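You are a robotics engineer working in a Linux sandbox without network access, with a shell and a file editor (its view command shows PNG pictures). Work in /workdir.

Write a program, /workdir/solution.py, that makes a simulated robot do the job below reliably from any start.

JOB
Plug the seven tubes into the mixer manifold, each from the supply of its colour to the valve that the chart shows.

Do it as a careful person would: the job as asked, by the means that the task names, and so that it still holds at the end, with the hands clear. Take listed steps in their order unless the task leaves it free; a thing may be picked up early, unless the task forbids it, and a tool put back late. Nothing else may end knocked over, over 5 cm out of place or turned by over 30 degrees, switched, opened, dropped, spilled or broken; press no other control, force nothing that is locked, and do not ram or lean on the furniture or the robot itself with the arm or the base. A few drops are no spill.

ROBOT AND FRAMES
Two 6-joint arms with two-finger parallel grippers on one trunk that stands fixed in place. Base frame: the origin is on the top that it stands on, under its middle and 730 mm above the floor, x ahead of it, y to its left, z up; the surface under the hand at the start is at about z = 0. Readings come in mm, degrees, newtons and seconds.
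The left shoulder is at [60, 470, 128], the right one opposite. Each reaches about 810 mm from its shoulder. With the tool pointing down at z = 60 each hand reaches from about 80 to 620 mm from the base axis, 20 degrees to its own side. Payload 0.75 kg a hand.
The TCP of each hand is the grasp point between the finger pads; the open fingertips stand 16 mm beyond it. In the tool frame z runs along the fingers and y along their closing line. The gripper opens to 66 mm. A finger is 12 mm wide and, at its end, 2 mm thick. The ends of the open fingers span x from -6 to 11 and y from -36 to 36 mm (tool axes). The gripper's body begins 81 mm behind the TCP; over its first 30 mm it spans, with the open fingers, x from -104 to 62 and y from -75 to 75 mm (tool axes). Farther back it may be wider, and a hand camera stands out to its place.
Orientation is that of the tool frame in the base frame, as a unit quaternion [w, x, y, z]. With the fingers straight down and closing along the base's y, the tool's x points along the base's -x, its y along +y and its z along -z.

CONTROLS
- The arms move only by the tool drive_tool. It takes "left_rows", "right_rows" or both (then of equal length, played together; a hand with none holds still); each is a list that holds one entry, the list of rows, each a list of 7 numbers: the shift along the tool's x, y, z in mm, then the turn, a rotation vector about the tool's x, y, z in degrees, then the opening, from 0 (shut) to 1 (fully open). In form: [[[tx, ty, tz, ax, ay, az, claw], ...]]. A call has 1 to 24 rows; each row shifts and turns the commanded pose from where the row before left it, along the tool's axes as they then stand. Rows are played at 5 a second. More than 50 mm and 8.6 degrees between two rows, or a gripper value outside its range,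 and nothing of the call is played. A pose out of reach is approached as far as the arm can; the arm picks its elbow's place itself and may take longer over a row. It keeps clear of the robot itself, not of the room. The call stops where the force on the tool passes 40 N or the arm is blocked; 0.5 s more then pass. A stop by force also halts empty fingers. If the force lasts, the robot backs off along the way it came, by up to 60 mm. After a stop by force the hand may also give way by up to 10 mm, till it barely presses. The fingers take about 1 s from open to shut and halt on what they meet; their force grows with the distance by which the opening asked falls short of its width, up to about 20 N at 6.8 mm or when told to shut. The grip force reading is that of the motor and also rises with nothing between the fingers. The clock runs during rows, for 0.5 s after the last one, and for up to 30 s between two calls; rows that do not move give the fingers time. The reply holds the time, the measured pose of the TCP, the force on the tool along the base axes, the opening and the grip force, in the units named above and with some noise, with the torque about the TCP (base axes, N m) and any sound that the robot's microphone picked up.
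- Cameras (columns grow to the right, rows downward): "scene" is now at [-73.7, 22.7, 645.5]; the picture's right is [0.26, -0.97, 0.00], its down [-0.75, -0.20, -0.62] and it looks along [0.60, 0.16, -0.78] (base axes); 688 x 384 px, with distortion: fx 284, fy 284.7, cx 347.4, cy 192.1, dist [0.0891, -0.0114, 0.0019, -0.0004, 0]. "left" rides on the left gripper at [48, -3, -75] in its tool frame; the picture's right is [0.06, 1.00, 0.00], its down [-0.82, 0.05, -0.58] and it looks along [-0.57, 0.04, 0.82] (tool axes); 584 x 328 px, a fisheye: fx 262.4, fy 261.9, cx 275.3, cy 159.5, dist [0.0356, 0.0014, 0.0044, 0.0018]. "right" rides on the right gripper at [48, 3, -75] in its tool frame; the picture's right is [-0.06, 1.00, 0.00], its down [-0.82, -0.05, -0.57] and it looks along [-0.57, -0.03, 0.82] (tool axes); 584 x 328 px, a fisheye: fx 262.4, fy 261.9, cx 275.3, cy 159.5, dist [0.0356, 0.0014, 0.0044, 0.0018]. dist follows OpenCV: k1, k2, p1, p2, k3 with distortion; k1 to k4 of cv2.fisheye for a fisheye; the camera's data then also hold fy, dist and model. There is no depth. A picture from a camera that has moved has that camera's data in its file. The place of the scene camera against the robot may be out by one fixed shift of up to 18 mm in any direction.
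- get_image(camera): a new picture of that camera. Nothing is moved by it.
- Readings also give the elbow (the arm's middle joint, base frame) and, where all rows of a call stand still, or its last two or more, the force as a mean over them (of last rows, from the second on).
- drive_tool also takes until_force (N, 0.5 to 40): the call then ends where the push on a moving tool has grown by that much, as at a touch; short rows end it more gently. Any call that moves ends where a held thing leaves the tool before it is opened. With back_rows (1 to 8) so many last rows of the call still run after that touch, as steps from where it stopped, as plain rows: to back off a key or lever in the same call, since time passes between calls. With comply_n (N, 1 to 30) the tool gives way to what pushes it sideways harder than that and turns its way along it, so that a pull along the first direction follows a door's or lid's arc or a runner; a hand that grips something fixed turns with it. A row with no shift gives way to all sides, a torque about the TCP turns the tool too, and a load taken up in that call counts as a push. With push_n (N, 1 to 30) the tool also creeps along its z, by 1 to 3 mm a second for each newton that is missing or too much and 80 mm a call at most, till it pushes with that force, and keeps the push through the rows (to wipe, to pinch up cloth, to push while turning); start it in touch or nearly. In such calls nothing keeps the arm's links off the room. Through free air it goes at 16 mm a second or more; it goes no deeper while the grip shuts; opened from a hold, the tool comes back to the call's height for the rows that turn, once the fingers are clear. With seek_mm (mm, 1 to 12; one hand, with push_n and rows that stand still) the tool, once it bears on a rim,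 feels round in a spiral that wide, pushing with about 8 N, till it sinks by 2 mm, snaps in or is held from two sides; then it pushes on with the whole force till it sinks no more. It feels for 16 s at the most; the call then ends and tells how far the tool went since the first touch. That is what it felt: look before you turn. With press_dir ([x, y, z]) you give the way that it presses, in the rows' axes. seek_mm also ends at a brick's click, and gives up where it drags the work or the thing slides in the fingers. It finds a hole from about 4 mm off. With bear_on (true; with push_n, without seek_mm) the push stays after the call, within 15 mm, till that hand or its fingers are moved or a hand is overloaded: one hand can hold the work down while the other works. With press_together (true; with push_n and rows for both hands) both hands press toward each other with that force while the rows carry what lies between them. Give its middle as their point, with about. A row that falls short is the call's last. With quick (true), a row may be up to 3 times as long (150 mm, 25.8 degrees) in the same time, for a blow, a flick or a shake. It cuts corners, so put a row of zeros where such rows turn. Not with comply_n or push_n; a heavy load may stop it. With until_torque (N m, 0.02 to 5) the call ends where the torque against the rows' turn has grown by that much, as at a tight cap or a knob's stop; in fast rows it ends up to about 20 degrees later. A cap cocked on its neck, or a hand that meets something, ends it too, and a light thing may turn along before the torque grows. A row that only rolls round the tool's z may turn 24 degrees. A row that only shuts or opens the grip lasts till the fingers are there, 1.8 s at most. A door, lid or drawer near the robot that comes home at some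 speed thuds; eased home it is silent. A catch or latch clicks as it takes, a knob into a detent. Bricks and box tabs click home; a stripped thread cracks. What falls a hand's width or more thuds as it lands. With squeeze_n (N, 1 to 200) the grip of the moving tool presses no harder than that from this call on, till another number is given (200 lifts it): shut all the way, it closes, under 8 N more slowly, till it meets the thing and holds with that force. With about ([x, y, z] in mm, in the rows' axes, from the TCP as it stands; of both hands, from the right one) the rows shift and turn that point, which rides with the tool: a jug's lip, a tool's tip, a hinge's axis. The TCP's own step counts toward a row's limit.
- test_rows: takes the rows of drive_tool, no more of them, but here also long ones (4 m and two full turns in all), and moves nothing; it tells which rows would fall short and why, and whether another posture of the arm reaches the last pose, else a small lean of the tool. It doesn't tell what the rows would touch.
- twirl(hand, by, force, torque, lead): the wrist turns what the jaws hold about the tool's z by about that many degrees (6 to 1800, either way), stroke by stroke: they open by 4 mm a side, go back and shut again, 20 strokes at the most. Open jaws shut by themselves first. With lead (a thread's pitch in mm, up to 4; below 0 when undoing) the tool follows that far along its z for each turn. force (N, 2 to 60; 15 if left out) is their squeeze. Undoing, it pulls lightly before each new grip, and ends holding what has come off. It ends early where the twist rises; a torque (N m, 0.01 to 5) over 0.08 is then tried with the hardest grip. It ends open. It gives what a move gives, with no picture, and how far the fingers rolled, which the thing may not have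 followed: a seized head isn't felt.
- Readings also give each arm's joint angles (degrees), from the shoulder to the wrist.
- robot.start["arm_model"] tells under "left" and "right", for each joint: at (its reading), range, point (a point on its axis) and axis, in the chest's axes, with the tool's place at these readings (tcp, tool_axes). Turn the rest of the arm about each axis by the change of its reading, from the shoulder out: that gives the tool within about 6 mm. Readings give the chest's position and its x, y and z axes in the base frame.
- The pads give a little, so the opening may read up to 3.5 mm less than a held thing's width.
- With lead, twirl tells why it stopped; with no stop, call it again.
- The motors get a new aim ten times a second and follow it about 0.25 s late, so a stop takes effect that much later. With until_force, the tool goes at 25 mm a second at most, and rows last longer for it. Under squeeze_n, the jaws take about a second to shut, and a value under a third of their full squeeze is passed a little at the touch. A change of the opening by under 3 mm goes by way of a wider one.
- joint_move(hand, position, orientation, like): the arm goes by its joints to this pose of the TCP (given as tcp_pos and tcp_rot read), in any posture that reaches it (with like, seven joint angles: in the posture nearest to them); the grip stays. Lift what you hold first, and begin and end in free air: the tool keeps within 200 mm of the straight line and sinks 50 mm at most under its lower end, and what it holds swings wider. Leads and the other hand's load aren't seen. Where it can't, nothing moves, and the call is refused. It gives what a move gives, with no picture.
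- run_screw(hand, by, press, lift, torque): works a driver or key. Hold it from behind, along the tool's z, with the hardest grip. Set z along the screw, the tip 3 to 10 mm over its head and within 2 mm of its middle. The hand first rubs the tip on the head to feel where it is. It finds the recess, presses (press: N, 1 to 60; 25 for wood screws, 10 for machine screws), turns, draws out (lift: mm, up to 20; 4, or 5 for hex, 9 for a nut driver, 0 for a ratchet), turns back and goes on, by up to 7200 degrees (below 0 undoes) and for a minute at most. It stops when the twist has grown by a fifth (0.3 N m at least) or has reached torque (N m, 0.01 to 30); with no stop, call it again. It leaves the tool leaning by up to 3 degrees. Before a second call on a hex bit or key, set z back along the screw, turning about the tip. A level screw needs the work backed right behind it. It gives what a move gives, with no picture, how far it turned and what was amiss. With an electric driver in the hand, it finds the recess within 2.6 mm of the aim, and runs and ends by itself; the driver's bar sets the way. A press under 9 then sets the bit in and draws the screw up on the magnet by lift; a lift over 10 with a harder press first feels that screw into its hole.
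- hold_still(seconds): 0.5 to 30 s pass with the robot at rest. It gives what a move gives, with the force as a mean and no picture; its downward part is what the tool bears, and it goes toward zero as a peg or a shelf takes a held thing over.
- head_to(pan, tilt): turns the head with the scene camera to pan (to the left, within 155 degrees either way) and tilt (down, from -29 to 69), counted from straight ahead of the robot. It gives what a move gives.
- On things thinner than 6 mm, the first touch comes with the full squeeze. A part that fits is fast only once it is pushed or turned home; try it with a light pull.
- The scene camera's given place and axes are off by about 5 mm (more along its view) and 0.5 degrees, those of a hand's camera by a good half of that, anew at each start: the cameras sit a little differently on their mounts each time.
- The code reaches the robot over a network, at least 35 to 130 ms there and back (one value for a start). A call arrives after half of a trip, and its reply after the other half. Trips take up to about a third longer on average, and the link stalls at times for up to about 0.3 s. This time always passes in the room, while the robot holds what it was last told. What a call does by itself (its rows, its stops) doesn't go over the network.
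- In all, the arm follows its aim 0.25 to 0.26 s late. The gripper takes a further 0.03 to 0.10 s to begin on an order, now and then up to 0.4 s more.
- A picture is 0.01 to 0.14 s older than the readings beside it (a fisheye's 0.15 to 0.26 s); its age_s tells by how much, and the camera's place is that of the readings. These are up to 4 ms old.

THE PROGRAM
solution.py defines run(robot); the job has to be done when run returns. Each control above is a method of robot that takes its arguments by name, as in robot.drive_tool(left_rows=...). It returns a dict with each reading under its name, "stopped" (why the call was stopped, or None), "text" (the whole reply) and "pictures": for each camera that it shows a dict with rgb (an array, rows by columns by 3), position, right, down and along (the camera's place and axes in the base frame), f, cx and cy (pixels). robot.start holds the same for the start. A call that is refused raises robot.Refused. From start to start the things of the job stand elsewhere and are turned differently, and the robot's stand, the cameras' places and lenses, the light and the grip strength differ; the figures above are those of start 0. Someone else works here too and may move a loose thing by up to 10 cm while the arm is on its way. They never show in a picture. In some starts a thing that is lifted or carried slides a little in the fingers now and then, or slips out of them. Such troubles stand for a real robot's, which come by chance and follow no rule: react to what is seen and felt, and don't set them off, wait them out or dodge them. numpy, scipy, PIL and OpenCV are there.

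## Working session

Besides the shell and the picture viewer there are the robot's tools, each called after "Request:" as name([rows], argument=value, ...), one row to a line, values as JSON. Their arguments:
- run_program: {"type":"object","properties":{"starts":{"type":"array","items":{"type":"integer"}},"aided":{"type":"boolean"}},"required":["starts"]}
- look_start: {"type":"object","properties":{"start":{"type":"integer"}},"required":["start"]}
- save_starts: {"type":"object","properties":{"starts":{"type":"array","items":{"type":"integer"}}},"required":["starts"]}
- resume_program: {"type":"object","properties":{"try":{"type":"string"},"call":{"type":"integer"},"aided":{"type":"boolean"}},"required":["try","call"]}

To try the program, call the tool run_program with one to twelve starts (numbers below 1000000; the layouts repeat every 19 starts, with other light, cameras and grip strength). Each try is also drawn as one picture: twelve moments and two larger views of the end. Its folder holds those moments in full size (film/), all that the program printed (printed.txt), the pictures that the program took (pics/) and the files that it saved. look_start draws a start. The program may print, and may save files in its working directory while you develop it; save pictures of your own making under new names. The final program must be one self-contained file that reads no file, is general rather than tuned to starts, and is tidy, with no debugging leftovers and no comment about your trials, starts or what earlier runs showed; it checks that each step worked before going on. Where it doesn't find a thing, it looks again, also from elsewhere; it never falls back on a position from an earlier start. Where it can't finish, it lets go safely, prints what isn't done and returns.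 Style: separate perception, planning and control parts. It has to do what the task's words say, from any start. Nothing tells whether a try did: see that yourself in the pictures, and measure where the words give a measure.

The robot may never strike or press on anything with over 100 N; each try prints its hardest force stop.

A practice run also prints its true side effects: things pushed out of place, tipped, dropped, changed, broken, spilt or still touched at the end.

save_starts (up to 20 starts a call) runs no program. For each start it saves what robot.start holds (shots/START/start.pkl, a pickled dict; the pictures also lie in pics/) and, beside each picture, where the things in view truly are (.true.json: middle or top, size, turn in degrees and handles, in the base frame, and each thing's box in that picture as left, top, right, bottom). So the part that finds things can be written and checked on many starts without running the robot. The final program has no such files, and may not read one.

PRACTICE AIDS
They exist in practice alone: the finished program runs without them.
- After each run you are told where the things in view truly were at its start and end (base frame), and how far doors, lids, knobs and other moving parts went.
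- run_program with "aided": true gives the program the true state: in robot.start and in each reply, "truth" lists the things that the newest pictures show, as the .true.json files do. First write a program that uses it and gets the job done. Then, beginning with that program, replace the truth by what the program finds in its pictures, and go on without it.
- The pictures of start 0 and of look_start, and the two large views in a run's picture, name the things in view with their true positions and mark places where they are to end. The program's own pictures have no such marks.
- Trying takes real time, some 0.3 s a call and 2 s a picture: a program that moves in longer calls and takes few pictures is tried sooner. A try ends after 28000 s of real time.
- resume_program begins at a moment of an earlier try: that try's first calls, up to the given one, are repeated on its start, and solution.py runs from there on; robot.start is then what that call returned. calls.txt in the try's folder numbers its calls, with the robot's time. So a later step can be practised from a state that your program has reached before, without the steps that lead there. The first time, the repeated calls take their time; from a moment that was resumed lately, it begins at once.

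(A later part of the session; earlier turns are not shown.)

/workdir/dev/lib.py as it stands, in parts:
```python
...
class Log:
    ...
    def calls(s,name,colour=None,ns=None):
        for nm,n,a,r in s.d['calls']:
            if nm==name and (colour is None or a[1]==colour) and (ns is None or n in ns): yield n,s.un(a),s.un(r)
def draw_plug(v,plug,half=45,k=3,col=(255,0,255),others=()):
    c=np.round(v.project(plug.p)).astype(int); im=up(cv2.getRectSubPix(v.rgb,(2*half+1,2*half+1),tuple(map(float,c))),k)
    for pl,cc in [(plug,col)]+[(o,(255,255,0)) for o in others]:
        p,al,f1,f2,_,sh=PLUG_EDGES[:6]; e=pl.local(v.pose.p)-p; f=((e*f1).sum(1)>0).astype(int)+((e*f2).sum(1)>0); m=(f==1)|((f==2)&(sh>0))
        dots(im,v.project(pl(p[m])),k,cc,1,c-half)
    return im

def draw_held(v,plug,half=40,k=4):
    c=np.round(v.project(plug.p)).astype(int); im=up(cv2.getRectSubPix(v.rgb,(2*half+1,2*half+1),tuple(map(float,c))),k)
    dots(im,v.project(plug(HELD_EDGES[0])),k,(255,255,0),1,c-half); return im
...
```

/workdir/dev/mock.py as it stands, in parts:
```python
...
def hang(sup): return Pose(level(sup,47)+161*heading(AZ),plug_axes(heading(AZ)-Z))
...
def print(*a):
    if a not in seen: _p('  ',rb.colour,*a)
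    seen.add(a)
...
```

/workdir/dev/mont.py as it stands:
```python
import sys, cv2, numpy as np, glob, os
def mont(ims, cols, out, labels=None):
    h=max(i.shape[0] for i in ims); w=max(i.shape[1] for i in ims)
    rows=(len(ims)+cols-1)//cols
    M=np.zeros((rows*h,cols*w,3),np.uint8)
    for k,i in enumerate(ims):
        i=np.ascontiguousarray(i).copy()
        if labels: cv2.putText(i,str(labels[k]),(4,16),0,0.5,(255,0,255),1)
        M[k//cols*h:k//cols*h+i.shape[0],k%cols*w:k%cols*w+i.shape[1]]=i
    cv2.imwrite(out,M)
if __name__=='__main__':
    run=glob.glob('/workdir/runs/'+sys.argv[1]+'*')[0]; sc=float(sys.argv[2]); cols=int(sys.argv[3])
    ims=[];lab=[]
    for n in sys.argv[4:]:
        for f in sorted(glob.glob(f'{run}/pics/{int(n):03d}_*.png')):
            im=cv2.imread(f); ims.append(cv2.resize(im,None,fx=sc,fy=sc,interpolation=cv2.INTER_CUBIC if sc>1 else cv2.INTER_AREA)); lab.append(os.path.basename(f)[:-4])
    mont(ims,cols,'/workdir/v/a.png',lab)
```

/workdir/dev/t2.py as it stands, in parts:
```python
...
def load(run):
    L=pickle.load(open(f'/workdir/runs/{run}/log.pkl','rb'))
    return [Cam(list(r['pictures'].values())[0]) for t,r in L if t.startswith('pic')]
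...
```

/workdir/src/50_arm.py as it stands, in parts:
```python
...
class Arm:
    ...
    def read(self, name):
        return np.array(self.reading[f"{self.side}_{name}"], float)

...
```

```bash
cd /workdir && cat src/14_plug.py; cat runs/053_start3042/printed.txt | tail -60; sed -n 655,680p runs/053_start3042/calls.txt | cut -c1-250
```

```text
# ---- Plugs ----

def plug_edges():
    """Points on a plug's edges: place, direction, normals of the two faces, painted, sharp."""
    rows = []
    bands = [(z, BODY_RADIUS, 1, 1) for z in (-8.5, -3, 3, 8.5)]
    bands += [(-15, 4.3, 1, 0), (-22, 2.9, 1, 0), (-28, 2.9, 1, 0), (15, 3.7, 0, 0), (20, 3.7, 0, 0)]
    for angle in range(0, 360, 45):
        face, corner, next_face = heading(angle + np.array([0, 22.5, 45]))
        rows += [(z * Z + 1.082 * radius * corner, Z, face, next_face, painted, sharp)
                 for z, radius, painted, sharp in bands]
        across = np.cross(Z, face)
        rows += [(BODY_HALF * end + BODY_RADIUS * face + shift * across, across, face, end, 1, 1)
                 for end in (Z, -Z) for shift in (-1.5, 1.5)]
    return [np.array(column, np.float32) for column in zip(*rows)]


PLUG_EDGES = plug_edges()


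def plug_scores(views, colour, places, turns, gap):
    """How well plugs at these poses match the edges and colours seen gap mm to either side."""
    points, along, first, second, painted, sharp = PLUG_EDGES
    total = 0.0
    for view in views:
        to_eye = np.einsum("ni,nij->nj", view.pose.p - places, turns)[:, None] - points
        facing = ((to_eye * first).sum(-1) > 0).astype(int) + ((to_eye * second).sum(-1) > 0)
        n, k = np.nonzero((facing == 1) | ((facing == 2) & (sharp > 0)))
        outline, ray = facing[n, k] == 1, to_eye[n, k]
        outward = np.cross(along[k], unit(ray))
        weight = (0.3 + 0.7 * length(outward)) * np.where(outline, 1.0, 0.35 * ramp(gap, 1.2, 0.6))
        outward = unit(outward) * np.sign((outward * (first + second)[k]).sum(-1, keepdims=True))
        outward *= np.maximum(gap, length(ray) / view.focal[0])[:, None]
        pairs = np.einsum("nij,snj->sni", turns[n], [points[k] - outward, points[k] + outward]) + places[n]
        uv = view.project(pairs)
        (inner, outer), tint = sample(view.balanced, uv), sample(view.tints[colour], uv)
        step = length(inner - outer) / (length(inner + outer) / 2 + 0.2)
        edge = step / (step + 0.15)
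        if colour == "white":
            fits = ramp(np.ptp(inner, axis=-1) / (inner.max(-1) + 0.01), 0.3, 0.15) * ramp(inner.max(-1), 0.3, 0.55)
            match = 1.3 * edge * fits + 0.4 * tint[0] - 0.4 * outline * tint[1]
        else:
            match = edge * ramp(tint[0], 0, 0.4) + 0.6 * outline * (tint[0] - tint[1])
        match = np.where(painted[k] > 0, match, 0.5 * edge)
        seen = sample(view.clear, uv).min(0)
        total += np.bincount(n, weight * seen * match, len(places)) / np.bincount(n, weight, len(places))
    return total / len(views)


def fit_plug(views, colour, guesses, spread, doubt=None, score=plug_scores):
    """The best plug pose near the guesses, and its score.

    spread gives the first search steps along and about the plug's axes (mm, degrees);
    doubt(places, turns) is taken off the scores.
    """
    random = np.random.default_rng(0)
    places, turns = np.array([g.p for g in guesses]), np.array([g.R for g in guesses])
    for shrink in np.geomspace(1, 0.06, 14):
        parents = random.integers(len(places), size=300)
        steps = random.normal(size=(len(parents), 6)) * spread * shrink ** np.repeat([1, 0.75], 3)
        places = np.vstack([places, places[parents] + np.einsum("nij,nj->ni", turns[parents], steps[:, :3])])
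        turns = np.vstack([turns, turns[parents] @ turn_by(steps[:, 3:])])
        scores = score(views, colour, places, turns, gap=2.2 * shrink)
        order = np.argsort((doubt(places, turns) if doubt else 0) - scores)[:int(8 + 40 * shrink)]
        places, turns = places[order], turns[order]
    return Pose(places[0], turns[0]), scores[order[0]]


def plug_axes(pin, up=Z):
    y = unit(np.cross(pin, up))
    return np.stack([np.cross(y, unit(pin)), y, unit(pin)], -1)


def near(guess, scales):
    """A doubt that grows with the distance from guess, along and about its axes."""
    def doubt(places, turns):
        errors = np.hstack([guess.local(places), turn_vector(guess.R.T @ turns)]) / scales
        return 0.02 * (np.sqrt(1 + errors ** 2) - 1).sum(-1)
    return doubt


def find_lying_plug(views, tube):
    """The plug at the left end of a tube on the table."""
    end, inner = (0, 12) if tube.points[0, 1] > tube.points[-1, 1] else (-1, -13)
    guess = Pose(level(tube.points[end], BODY_RADIUS), plug_axes(level(tube.points[end] - tube.points[inner])))
    return fit_plug(views, tube.colour, [guess], (2, 2, 5, 6, 4, 8), near(guess, (1.5, 5, 12, 12, 4, 10)))[0]


def straightened(views, tube):
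    """A tube whose middle is hidden, as a straight line on the table between its two plugs."""
    ends = tube.points[[0, -1]]
    guesses = [Pose(level(a, 12), plug_axes(level(a - b))) for a, b in (ends, ends[::-1])]
    plugs = [fit_plug(views, tube.colour, [guess], (4, 4, 6, 6, 6, 12), near(guess, (10, 10, 15, 15, 15, 45)))[0]
             for guess in guesses]
    return Tube(tube.colour, level(np.linspace(plugs[0].p, plugs[1].p, len(tube.points)), TUBE_RADIUS), tube.seen)


def trace_standing_tube(views, colour, seat, solid_distance):
    """Grows the smooth course from a seated plug that distant views agree on best; None if none shows."""
    tints = [blur(cv2.dilate(view.tints[colour], np.ones((3, 3))), 1.5 if view.fisheye else 0.5) for view in views]
    random, count = np.random.default_rng(0), 31
    step = PLUG_SPACING / (count + 4)
    courses, scores = seat(np.outer(np.arange(5), -step * Z))[None], np.zeros(1)
    for _ in range(count):
        parents = random.integers(len(courses), size=15000)
        ahead = unit(courses[parents, -1] - courses[parents, -2])
        bent = unit(ahead + 0.2 * random.normal(size=ahead.shape))
        ends = courses[parents, -1] + step * bent
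        singly = np.mean([view.at(tint, ends) * view.sees(ends) for view, tint in zip(views, tints)], axis=0)
        grown = (scores[parents] + agreed_tint(views, tints, ends) + 0.5 * singly - 2.5 * length(bent - ahead) ** 2
                 - 5 * (np.minimum(solid_distance(ends), ends[:, 2]) < 2))
        order = np.argsort(-grown)
        _, distinct = np.unique(np.round(np.hstack([ends / 4.5, bent / 0.4]))[order], axis=0, return_index=True)
        kept = order[np.sort(distinct)[:1200]]
        courses, scores = np.hstack([courses[parents[kept]], ends[kept, None]]), grown[kept]
    if scores[0] < 0.3 * count:
        return None
    return ndimage.zoom(courses[0], (step / 2, 1), order=1)


def find_hanging_plug(views, colour, course, solid_distance):
    """Searches the space round the end of a course for the plug; None if it is not there."""
    end, ahead = course[-1], unit(course[-1] - course[-20])
    span = np.arange(-42, 43, 3.0)
    grid = np.stack(np.meshgrid(span, span, span), -1).reshape(-1, 3) + end
    grid = grid[np.minimum(solid_distance(grid), grid[:, 2]) > 5]
    for view in views:
        marks = view.tints[colour]
        if colour == "white":
            value = view.balanced.min(-1)
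            marks = cv2.morphologyEx(blur(value, 1), cv2.MORPH_GRADIENT, np.ones((21, 21))) * 3 * (value > 0.5)
        grid = grid[view.at(blur(marks, 2) * view.clear, grid) > 0.45]
        if not len(grid):
            return None
    found = []
    for tilt, part in product((-20, 5, 30), np.array_split(grid, len(grid) // 2000 + 1)):
        turns = np.tile(plug_axes(ahead) @ turn(Y, -tilt), (len(part), 1, 1))
        found += zip(plug_scores(views, colour, part, turns, gap=2.5), part, turns)
    found.sort(key=lambda entry: -entry[0])
    fits = []
    while found and len(fits) < 3:
        close = [length(p - found[0][1]) < 12 for _, p, _ in found[:3000]]
        guesses = [Pose(p, R) for (_, p, R), is_close in zip(found, close) if is_close][:10]
        fits.append(fit_plug(views, colour, guesses, (2, 2, 2.5, 12, 12, 20)))
        found = [entry for entry, is_close in zip(found, close) if not is_close]
    return max(fits, key=lambda fit: fit[1])[0]


def held_edges():
    """The edges of a plug seen from behind and a little from +x: place, direction, weight."""
    rows = []
    for z, radius, widest, step, shifts, weight in ((BODY_HALF, BODY_RADIUS, 45, 45, (-2, 0, 2), 1.3),
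                                                    (-BODY_HALF, BODY_RADIUS, 135, 45, (-2, 0, 2), 1.0),
                                                    (-BODY_HALF, 5.2, 90, 30, (0,), 0.6),
                                                    (SLEEVE_END, 3.6, 60, 30, (0,), 0.6)):
        for face in heading(np.arange(-widest, widest + 1, step)):
            across = np.cross(Z, face)
            rows += [(z * Z + radius * face + shift * across, across, weight) for shift in shifts]
    rows += [(z * Z + 1.082 * BODY_RADIUS * heading(angle), Z, 0.5)
             for z in (-6, 0, 6) for angle in (-67.5, -22.5, 22.5, 67.5)]
    return [np.array(column) for column in zip(*rows)]


HELD_EDGES = held_edges()
HELD_FACES = np.array([BODY_RADIUS * heading(angle) + z * Z for angle in (-45, 0, 45) for z in np.linspace(-7, 7, 6)])


def held_scores(views, colour, places, turns, gap):
    """As plug_scores, for a plug between the fingers; its side faces must be in sight and even."""
    points, along, weight = HELD_EDGES
    total = 0.0
    for view in views:
        uv, ahead, faces = (view.project(np.einsum("nij,kj->nki", turns, p) + places[:, None])
                            for p in (points, points + along, HELD_FACES))
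        across = unit((ahead - uv)[..., ::-1] * [1, -1]) * max(1.0, 1.5 * gap)
        a, b = sample(view.balanced, uv + across), sample(view.balanced, uv - across)
        step = length(a - b) / (length(a + b) / 2 + 0.2)
        edge = step / (step + 0.15)
        shades = sample(view.balanced, faces).reshape(len(places), 3, -1, 3)
        uneven = length(np.ptp(shades, axis=2)) / (length(shades.mean(2)) + 0.2)
        painted = sample(view.tints[colour], faces).reshape(len(places), 3, -1).mean(2)
        in_sight = ramp(np.sum((view.pose.p - places) * turns[:, :, 0], -1), 12, 22)
        edge[:, :9] *= np.repeat(in_sight[:, None] * ramp(uneven, 1.0, 0.15) * (0.8 + 0.4 * painted), 3, axis=1)
        total += edge @ weight / weight.sum()
    return total / len(views)


def find_held_plug(views, colour, guess):
    """Between the pads a plug can only slide and pitch."""
    return fit_plug(views, colour, [guess], (1.5, 0.4, 2, 0.3, 6, 0.5), near(guess, (5, 1, 2, 1, 8, 2)), held_scores)
[526 744] track_manifold (112, '[ 0.1  0.3 -0.3] [ 0.   0.2 -0.1]')
[526 744] find_held_plug [112] yellow [ 0.8 -0.  15.5] slant 40.5 score 0.58 err [ 4.  -1.6 -3.2] tilt 0/0
[536 753] heard: snap
[549 772] find_hanging_plug az 232 dist 155 z 105 off [-14.8  -7.9  20.9] [116, 117] err [ 3.7 -0.4 -0.3] tilt 61/62
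[552 777] fit_plug [116, 117, 118] yellow [330.4 109.2 105.7] pin [-5.6 -6.7 -4.8] score 0.71 err [ 3.7 -0.8  0.3] tilt 61/62
[556 781] find_held_plug [119] yellow [-0.5  0.3  9.8] slant 48.9 score 0.52 err [ 3.3 -1.3 -0.6] tilt 62/62
[560 788] track_manifold (120, '[-0.6 -1.   0.2] [-0.2 -0.1  0.2]')
[560 788] find_held_plug [120] yellow [-0.5  0.2  9.6] slant 49.3 score 0.61 err [ 4.5 -1.3 -0.9] tilt 1/1
[562 790] track_manifold (121, '[-0.   0.1 -0.8] [ 0.  -0.2 -0. ]')
[562 790] find_held_plug [121] yellow [-0.5  0.4  9.5] slant 49.5 score 0.63 err [ 4.1 -1.5 -0.5] tilt 1/1
[572 799] heard: snap
[582 815] plan_carry white grip [ 340.3 -126.    17. ] z [  0.   0. -10.] release [169.2 128.8  23.2] over 120
[603 852] fit_plug [126, 127] white [158.7 244.4   7.9] pin [-1.2  9.9 -0. ] score 0.78 err [ 3.4  0.3 -0.1] tilt 90/92
[607 860] fit_plug [126, 127, 128] white [158.9 244.4   8.1] pin [-1.1  9.9  0.6] score 0.73 err [3.6 0.3 0.3] tilt 93/92
[611 865] find_held_plug [129] white [-0.5  0.2 15.8] slant 41.1 score 0.51 err [4.1 1.6 0.3] tilt 92/92
[615 876] track_manifold (130, '[0.3 0.5 1.1] [ 0.  -0.  -0.1]')
[615 876] find_held_plug [130] white [-0.3  0.2 15.4] slant 44.2 score 0.60 err [ 4.4 -1.3 -2.7] tilt 10/11
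[617 878] track_manifold (131, '[ 0.6  0.5 -0.6] [0.1 0.2 0.1]')
[617 878] find_held_plug [131] white [-0.2  0.2 16.4] slant 42.2 score 0.52 err [ 4.1 -1.7 -3.3] tilt 2/1
[628 887] heard: snap
[641 906] find_hanging_plug az 188 dist 173 z 28 off [ -8.1   2.7 -19. ] [135, 136] err [ -4.1  -0.  -10.4] tilt 29/45
[644 915] fit_plug [135, 136, 137] white [253.  245.2  30. ] pin [-5.7  0.  -8.2] score 0.63 err [-2.7 -0.7 -8.4] tilt 35/45
[648 919] find_held_plug [138] white [1.9 0.5 8.4] slant 52.8 score 0.34 err [-1.1 -1.3 -8.3] tilt 39/46
[652 927] track_manifold (139, '[-0.7 -0.9  0.5] [-0.2  0.   0. ]')
[652 927] find_held_plug [139] white [8.6 0.1 3.2] slant 60.0 score 0.59 err [ 4.6 -0.8 -2. ] tilt 7/7
[654 929] track_manifold (140, '[-0.7 -1.  -0.4] [ 0.1 -0.1 -0.4]')
[654 929] find_held_plug [140] white [ 9.2 -0.   2.3] slant 59.6 score 0.56 err [ 4.5 -1.1 -0.5] tilt 0/1
[669 942] SETBACK ['insert', 'clicks_in', 'follow', 'play'] the left arm fell short: stopped in row 1 (left hand): the force on the tool passed its limit at 42 N (the readings are from after the stop); the commanded pose is now the measured one [  56.2    5.2    0.   153.2 -110.1   51.5  -20.1]
Setback: the left arm fell short: stopped in row 1 (left hand): the force on the tool passed its limit at 42 N (the readings are from after the stop); the commanded pose is now the measured one.
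[685 972] find_hanging_plug az 185 dist 136 z 33 off [  1.9   1.1 -11.9] [144, 145] err [ 2.5  0.1 -1.9] tilt 19/16
[688 979] fit_plug [144, 145, 146] white [287.4 255.   34.7] pin [-2.8 -0.6 -9.6] score 0.62 err [ 3.5 -1.2 -0.2] tilt 17/16
[692 984] find_held_plug [147] white [2.1 0.1 9.4] slant 47.1 score 0.53 err [ 3.8 -1.2 -0.3] tilt 16/16
[696 992] track_manifold (148, '[ 0.4  0.9 -0.1] [-0.  -0.   0.3]')
[696 992] find_held_plug [148] white [1.9 0.3 9.7] slant 46.6 score 0.59 err [ 3.9 -1.7 -1.5] tilt 1/1
[698 994] track_manifold (149, '[-0.2 -0.2 -0.4] [-0.   0.1 -0.1]')
[698 994] find_held_plug [149] white [2.1 0.2 9.6] slant 47.0 score 0.58 err [ 4.6 -1.4 -0.8] tilt 1/2
[707 1002] heard: snap
[717 1018] plan_carry brown grip [257.4 372.9  17. ] z [  0.   0. -10.] release [191.9 133.2  23. ] over 120
[737 1044] fit_plug [154, 155] brown [194.5 248.1   7.9] pin [ 0.7 10.  -0.1] score 0.88 err [ 3.7  0.1 -0.2] tilt 89/92
[740 1048] fit_plug [154, 155, 156] brown [194.1 248.4   7.9] pin [ 0.7 10.  -0. ] score 0.84 err [ 3.3  0.4 -0.1] tilt 90/92
[744 1053] find_held_plug [157] brown [ 0.8  0.2 13.8] slant 43.0 score 0.46 err [3.5 0.1 0.1] tilt 90/92
[748 1064] track_manifold (158, '[0.8 0.5 0.8] [-0.  -0.   0.1]')
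[748 1064] find_held_plug [158] brown [-0.   0.2 15.3] slant 46.8 score 0.52 err [ 4.9 -0.9 -4.2] tilt 10/9
[750 1066] track_manifold (159, '[ 0.4  0.  -0.3] [-0.   0.1 -0.1]')
[750 1066] find_held_plug [159] brown [-0.4  0.3 16.5] slant 46.7 score 0.59 err [ 3.9 -1.8 -4.7] tilt 1/2
[760 1074] heard: snap
[773 1094] find_hanging_plug az 182 dist 160 z 47 off [ 0.2  0.  -9.9] [163, 164] err [ 3.9 -0.6 -0.3] tilt 44/48
[776 1097] fit_plug [163, 164, 165] brown [259.7 300.3  46. ] pin [-6.9  0.  -7.3] score 0.73 err [ 3.6 -0.7 -1.2] tilt 43/48
[780 1102] find_held_plug [166] brown [0.6 0.2 9.4] slant 52.1 score 0.45 err [ 3.7 -0.4 -1.9] tilt 48/48
[784 1110] track_manifold (167, '[-0.9 -0.4  0.2] [-0.  -0.   0.2]')
[784 1110] find_held_plug [167] brown [0.7 0.3 9. ] slant 53.1 score 0.54 err [ 4.7 -1.4 -1.2] tilt 2/2
[786 1111] track_manifold (168, '[-0.1 -0.1 -0.6] [ 0.  -0.1 -0.2]')
[786 1111] find_held_plug [168] brown [0.7 0.1 9.5] slant 53.1 score 0.62 err [ 4.3 -1.  -1.6] tilt 1/2
[796 1120] heard: snap
[804 1129] hole_contrasts 0.13
[804 1129] hole_contrasts 0.09
[804 1129] hole_contrasts 0.13
All seven tubes are plugged in as the chart shows.
[807 1135] real 1900.9473073482513
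                                                                                                                                                                                                                                                                                                                                                                                                                                                                                                                                                                                                                                                                                                                                                                                                                                                                                                                                                                                                                                                                                                                                                                                                                                                                                                                                                                                                                                                                                                                                                                                                                                                                                                                                                                                                                                                                                                                                                                                                                                                                                                                                                                                                                                                                                                                                                                                                                                                                                                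                                                                                                                                                                                                                                                                                                                                                                                                                                                                                                                                                                                                                        
655 930.4 s drive_tool
656 931.3 s drive_tool
657 932.2 s drive_tool
658 933.0 s drive_tool
659 933.7 s drive_tool
660 935.1 s drive_tool
661 935.8 s drive_tool
662 936.6 s drive_tool
663 937.3 s drive_tool
664 938.1 s drive_tool
665 938.8 s drive_tool
666 939.6 s drive_tool
667 940.7 s drive_tool
668 941.4 s joint_move
669 942.2 s joint_move
670 947.6 s drive_tool
671 950.1 s drive_tool
672 951.3 s drive_tool
673 952.8 s drive_tool
674 958.2 s drive_tool
675 959.0 s drive_tool
676 959.0 s get_image
677 965.0 s drive_tool
678 966.0 s drive_tool
679 966.1 s get_image
680 967.4 s drive_tool
```

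```bash
cd /workdir && cat > dev/t60.py <<'E'
exec(open('dev/lib.py').read())
L=Log('053_start3042')
for m in L.d['moves']:
    if 650<=m[1]<=672: print(m[0],m[1],'F',m[7],'w',m[9],'err',m[10])
ims=[]
for n,a,r in L.calls('find_hanging_plug','white'):
    if n==641:
        for v in a[0]: ims.append(draw_plug(v,r,45,4))
for n,a,r in L.calls('fit_plug','white'):
    if n==644 and len(a[0])==3: ims.append(draw_plug(a[0][2],r[0],45,4))
for n,a,r in L.calls('find_held_plug','white'):
    if n in(648,652,654): ims.append(draw_held(a[0][0],r[0],45,4))
cv2.imwrite('v/a.png',np.vstack([np.hstack(ims[:3]),np.hstack(ims[3:6])]))
E
python3 dev/t60.py
```

```text
left 650 F [-0.9 -0.8  1.5] w 13.7 err [-0.23  0.1   0.03]
left 651 F [-0.5 -0.2  1.9] w 13.7 err [-0.18 -0.6  -0.28]
left 653 F [ 0.2 -0.1  2. ] w 13.7 err [1.34 2.26 1.53]
left 655 F [-1.3  1.8  0.9] w 13.7 err [ 1.56 -1.85  1.04]
left 656 F [ 0.  -0.2  1.3] w 13.7 err [-0.89  0.8  -0.7 ]
left 657 F [-1.5  0.5  1.5] w 13.7 err [ 0.72 -1.57  1.75]
left 658 F [-1.1 -0.4  1. ] w 13.7 err [-1.08  1.73 -0.94]
left 659 F [-1.   2.   0.7] w 13.7 err [ 0.66 -0.25  0.6 ]
left 660 F [-0.2  0.6  4.7] w 13.7 err [0.15 0.46 0.58]
left 661 F [ 0.8 -0.1  3.1] w 13.7 err [ 0.3   0.34 -0.24]
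left 662 F [-0.7  3.2 16.6] w 13.7 err [0.2  0.26 2.63]
left 663 F [ 0.1  4.6 29. ] w 13.7 err [0.3  0.26 2.94]
left 664 F [-0.2  5.  29.9] w 13.7 err [0.29 0.26 2.93]
left 665 F [-1.1  2.6 33. ] w 13.7 err [0.31 0.26 2.93]
left 666 F [-3.8  4.8 36. ] w 13.7 err [0.3  0.26 2.93]
left 671 F [ 1.  -0.7  2.4] w 13.7 err [-2.36  1.53 -3.31]
left 672 F [1.  0.6 1.7] w 27.6 err [-2.21  1.89 -5.32]
```

View /workdir/v/a.png

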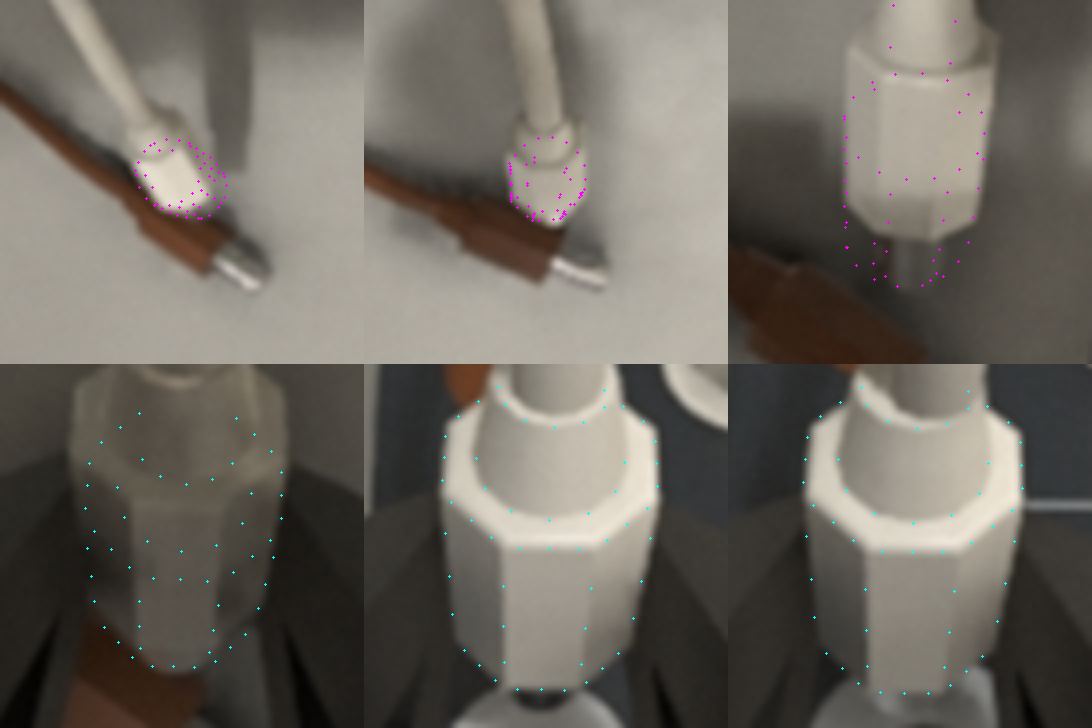

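```bash
cd /workdir && cat src/33_grips.py | sed -n 1,140p; ls dev; nproc
```

```text
# ---- Views, grips and places ----

def view_pose(mount, eye, target, top):
    """The tool pose from which its camera at eye sees target between the fingertips."""
    along = unit(target - eye)
    right = unit(np.cross(along, top))
    axes = np.column_stack([right, np.cross(along, right), along]) @ turn(X, -10)
    return Pose(eye, axes) * mount.inverse()


def plan_views(room, arm, target, height, tops, lead=0.0):
    """Two tool poses side by side above target, the pictures' top toward one of the bearings."""
    inward = unit(level(arm.model.shoulder - target))
    now = arm.model.joints(arm.goal)
    pairs, scores = [], []
    for top, back, closer, aside, rise in product(heading(np.array(tops)), (-20, 40), (-70, 0, 60, 120), (-50, 0, 50),
                                                  (height, 0.8 * height)):
        eye = target + rise * Z + (back + lead) * top + closer * inward
        tools = [view_pose(arm.mount, eye + (aside + side) * np.cross(Z, top), target + lead * top, top)
                 for side in (-45, 45)]
        pairs.append(tools)
        scores.append(3 * min(*map(arm.model.margin, tools), 10) - 0.02 * np.abs(arm.model.joints(tools[0]) - now).max()
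                      - 0.04 * abs(closer) - 0.12 * abs(aside) + 0.08 * rise)
    clear = np.min(room.clearances(sum(pairs, []), hand_balls(66)), axis=0).reshape(-1, 2).min(1)
    return pairs[np.argmax(scores + np.minimum(clear, 25))]


def plug_grip(slant, depth):
    """The tool in a plug's frame: it comes from +x, and its tips reach depth mm past the axis."""
    R = grip_axes(Z, X, slant)
    return Pose(-depth * X - R @ FINGER_OUTLINE[0], R)


TABLE_GRIP, AIR_GRIP = plug_grip(42, BODY_RADIUS + 2), plug_grip(48, BODY_RADIUS + 2)


def grip_in_reach(model, plug, grip):
    """The tool's pose at a plug; where the wrist is at its end, the closing fingers turn the plug a little."""
    tools = [(plug * grip).swung(plug.p, angle) for angle in (0, -5, 5, -10, 10, -15, 15, -20, 20)]
    return max(tools, key=lambda tool: min(model.margin(tool), 2))


def straight_course(place):
    return place(np.outer(np.linspace(-0.5, 0.5, 25), (PLUG_SPACING + 2 * PIN_TIP) * X) + BODY_RADIUS * Z)


def plan_stage(room, colour):
    """Where to lay a tube in front of the manifold so that the plug at its +x end can be taken."""
    places = [Pose(np.array([x, room.manifold.p[1] + y, 0.0]), turn(Z, angle))
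              for x, y, angle in product(range(70, 260, 10), range(-100, 1, 20), (65, 75, 85))]
    courses = np.array([straight_course(place) for place in places])
    tools = [place * Pose(PLUG_SPACING / 2 * X + BODY_RADIUS * Z, plug_axes(X)) * TABLE_GRIP for place in places]
    solid, loose = room.clearances(tools, hand_balls(PLUG_OPENING), [colour])
    scores = (np.minimum(solid, 14) + np.minimum(loose, 14)
              + 0.7 * np.minimum(room.solid_distance(courses).min(1), 55)
              + 0.3 * np.minimum(room.tube_distance(courses, [colour]).min(1), 25)
              - [0.02 * length(place.p[:2] - (190, 130)) + 0.05 * abs(bearing(place.R[:, 0]) - 80) for place in places])
    return places[scores.argmax()]


def lies_at(tube, place):
    frame = tube.frame
    return length(frame.p - place.p) < 35 and abs(frame.R[:, 0] @ place.R[:, 1]) < 0.2


def plan_aside(room, tube, bounds):
    """A free place beside the manifold, within the bounds in which the tubes lay at first."""
    places = [Pose(np.array([x, y, 0.0]), turn(Z, angle))
              for x, y, angle in product(range(150, 560, 30), range(-200, 590, 10), range(-30, 31, 10))]
    courses = np.array([straight_course(place) for place in places])
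    gaps = np.array([room.solid_distance(courses), room.tube_distance(courses, [tube.colour])]).min(-1)
    hand_gaps = room.solid_distance(courses[:, 12] + 120 * Z)
    scores = ((3 * np.minimum(gaps, 16) + 0.3 * np.minimum(gaps, 40)).sum(0) + 4 * np.minimum(hand_gaps, 75)
              - 0.4 * np.maximum(box_distance(courses[..., :2], *bounds), 0).max(1)
              - 0.04 * length(courses[:, 12] - tube.frame.p))
    return places[scores.argmax()]


def leant_into_reach(model, tool):
    """The tool, leant about its fingertips toward or from the shoulder till it is in reach; else None."""
    tips = tool(FINGERTIP)
    for lean in (0, 10, -10, 20, -20, 30, -30):
        R = turn(np.cross(tips - model.shoulder, Z), lean) @ tool.R
        leant = Pose(tips - R @ FINGERTIP, R)
        if model.margin(leant) > 8 and angle_between(R[:, 2], -Z) < 50:
            return leant
    return None


def tube_grips(room, tube, indices, opening):
    """Tool poses that take a lying tube at one of these points, the best first, each with its index."""
    grips, costs = [], []
    for i in indices:
        along = level(tube.direction(i))
        tips = level(tube.points[i], tube.points[i, 2] - 7 if tube.points[i, 2] > 9 else 0.0)
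        for flip, lean, tilt in product((0, 180), (-30, -15, 0, 15, 30), (-14, 0, 14)):
            R = turn(along, tilt) @ upright_axes(bearing(along) + flip, lean)
            grips.append((Pose(tips - R @ FINGERTIP + np.abs(R[2]) @ [5, opening / 3, 0] * Z, R), i))
            costs.append(0.25 * abs(i - np.mean(indices)) + 0.15 * abs(lean) + 0.4 * abs(tilt)
                         + 20 * (tube.seen[i] < 0.3))
    balls = np.vstack([hand_balls(opening), np.append(FINGERTIP - 4 * Z, 6)])
    solid, loose = room.clearances([grip for grip, _ in grips], balls, [tube.colour])
    scores = 2 * np.minimum(solid, 10) + 0.2 * np.minimum(solid, 25) + 2 * np.minimum(loose, 6) - costs
    return [grips[k] for k in np.argsort(-scores)[:200] if solid[k] > -2]


def can_approach(model, grip):
    return min(model.margin(grip.backed(distance)) for distance in (0, 50)) > 4


def plan_carry(room, model, tube, place):
    """Tool poses that take a tube, lift it, bring it over place and set it down, and its overhang."""
    about = wrap(bearing(place.p - room.manifold.p) - bearing(tube.frame.p - room.manifold.p))
    carries = [Pose(place.p, place.R @ turn(Z, flip)) * tube.frame.inverse() for flip in (0, 180)]
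    carry = min(carries, key=lambda c: abs(wrap(bearing(c.R[:, 0]) - about)))
    for grip, i in tube_grips(room, tube, range(12, len(tube.points) - 11, 3), TUBE_OPENING):
        overhang = 2 * max(i, len(tube.points) - i)
        lift = (overhang + 10) * Z
        down = carry * grip
        down = down.shifted((6 - down(FINGERTIP)[2]) * Z)
        stops = [grip] + [leant_into_reach(model, pose) for pose in (grip.shifted(lift), down.shifted(lift), down)]
        if (all(stops) and can_approach(model, grip)
                and room.clearances(stops[1:], hand_balls(TUBE_OPENING + 10))[0].min() > 5
                and np.abs(np.diff([model.joints(stop) for stop in stops], axis=0)).max() < 200):
            return stops, overhang
    raise Setback(f"the {tube.colour} tube is out of reach")


def plan_lever(room, model, side, x, yaw=0):
    """The open hand with its lower fingertip under the manifold's left (side 1) or right end."""
    R = room.manifold.R @ turn(Z, 90 + 90 * side + yaw) @ turn(X, -32) @ np.column_stack([-X, Z, Y])
    lever = Pose(level(room.manifold([x, side * (MANIFOLD_HALF[1] - 6), 0])) - R @ LOWER_TIP, R)
    if not can_approach(model, lever):
        raise Setback("the manifold cannot be levered up")
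    return lever


def plan_swing(room, model, tube):
at.py
b4.sh
base0.py
build.sh
c1.py
cal.pkl
cam0.py
dbg.py
e1.py
e2.py
e3.py
e4.py
e5.py
e6.py
e7.py
ed.py
ex0.py
fin.py
hang.pkl
ins.py
kin0.py
last.sh
lib.py
mock.py
mock.sh
mock2.py
mont.py
moves.py
p4.sh
p5.py
rooms.pkl
rooms.py
scenes.py
show.py
sol.pkl
stand.pkl
sum.sh
t1.py
t10.py
t11.py
t12.py
t13.py
t14.py
t15.py
t16.py
t17.py
t18.py
t19.py
t2.py
t20.py
t21.py
t22.py
t23.py
t24.py
t25.py
t26.py
t27.py
t28.py
t29.py
t3.py
t30.py
t31.py
t32.py
t33.py
t34.py
t35.py
t36.py
t37.py
t38.py
t39.py
t4.py
t40.py
t5.py
t6.py
t60.py
t7.py
t8.py
t9.py
vv.py
x1.py
x2.py
x3.py
x4.py
x5.py
x6.py
2
```

```bash
cd /workdir && ls runs/*/log.pkl | awk -F/ '{print $2}' | awk -F_ '{print $1}' | sort | uniq -c | tail -32 | tr '\n' ';'; echo; grep -h "find_hanging_plug" runs/0[345]*/printed.txt | grep err | wc -l; python3 - <<'E'
import pickle
d=pickle.load(open('/workdir/dev/hang.pkl','rb')); print(type(d),len(d)); 
x=d[0] if isinstance(d,list) else list(d.items())[0]; print([type(y) for y in x])
E
grep -l hang.pkl dev/*.py
```

```text
      4 016;      4 017;      8 018;      2 019;      3 020;      2 021;      2 022;      2 023;      1 024;     10 025;      1 026;      2 027;      2 028;      2 029;      2 030;      2 032;      1 033;      2 034;      2 035;      3 036;      2 037;      2 038;      4 039;      3 040;     12 041;     12 042;      6 043;      5 044;      4 045;      4 051;      5 052;      2 053;
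134
dev/t40.pyTraceback (most recent call last):
  File "<stdin>", line 2, in <module>
AttributeError: Can't get attribute 'Pose' on <module '__main__' from '<stdin>'>
```

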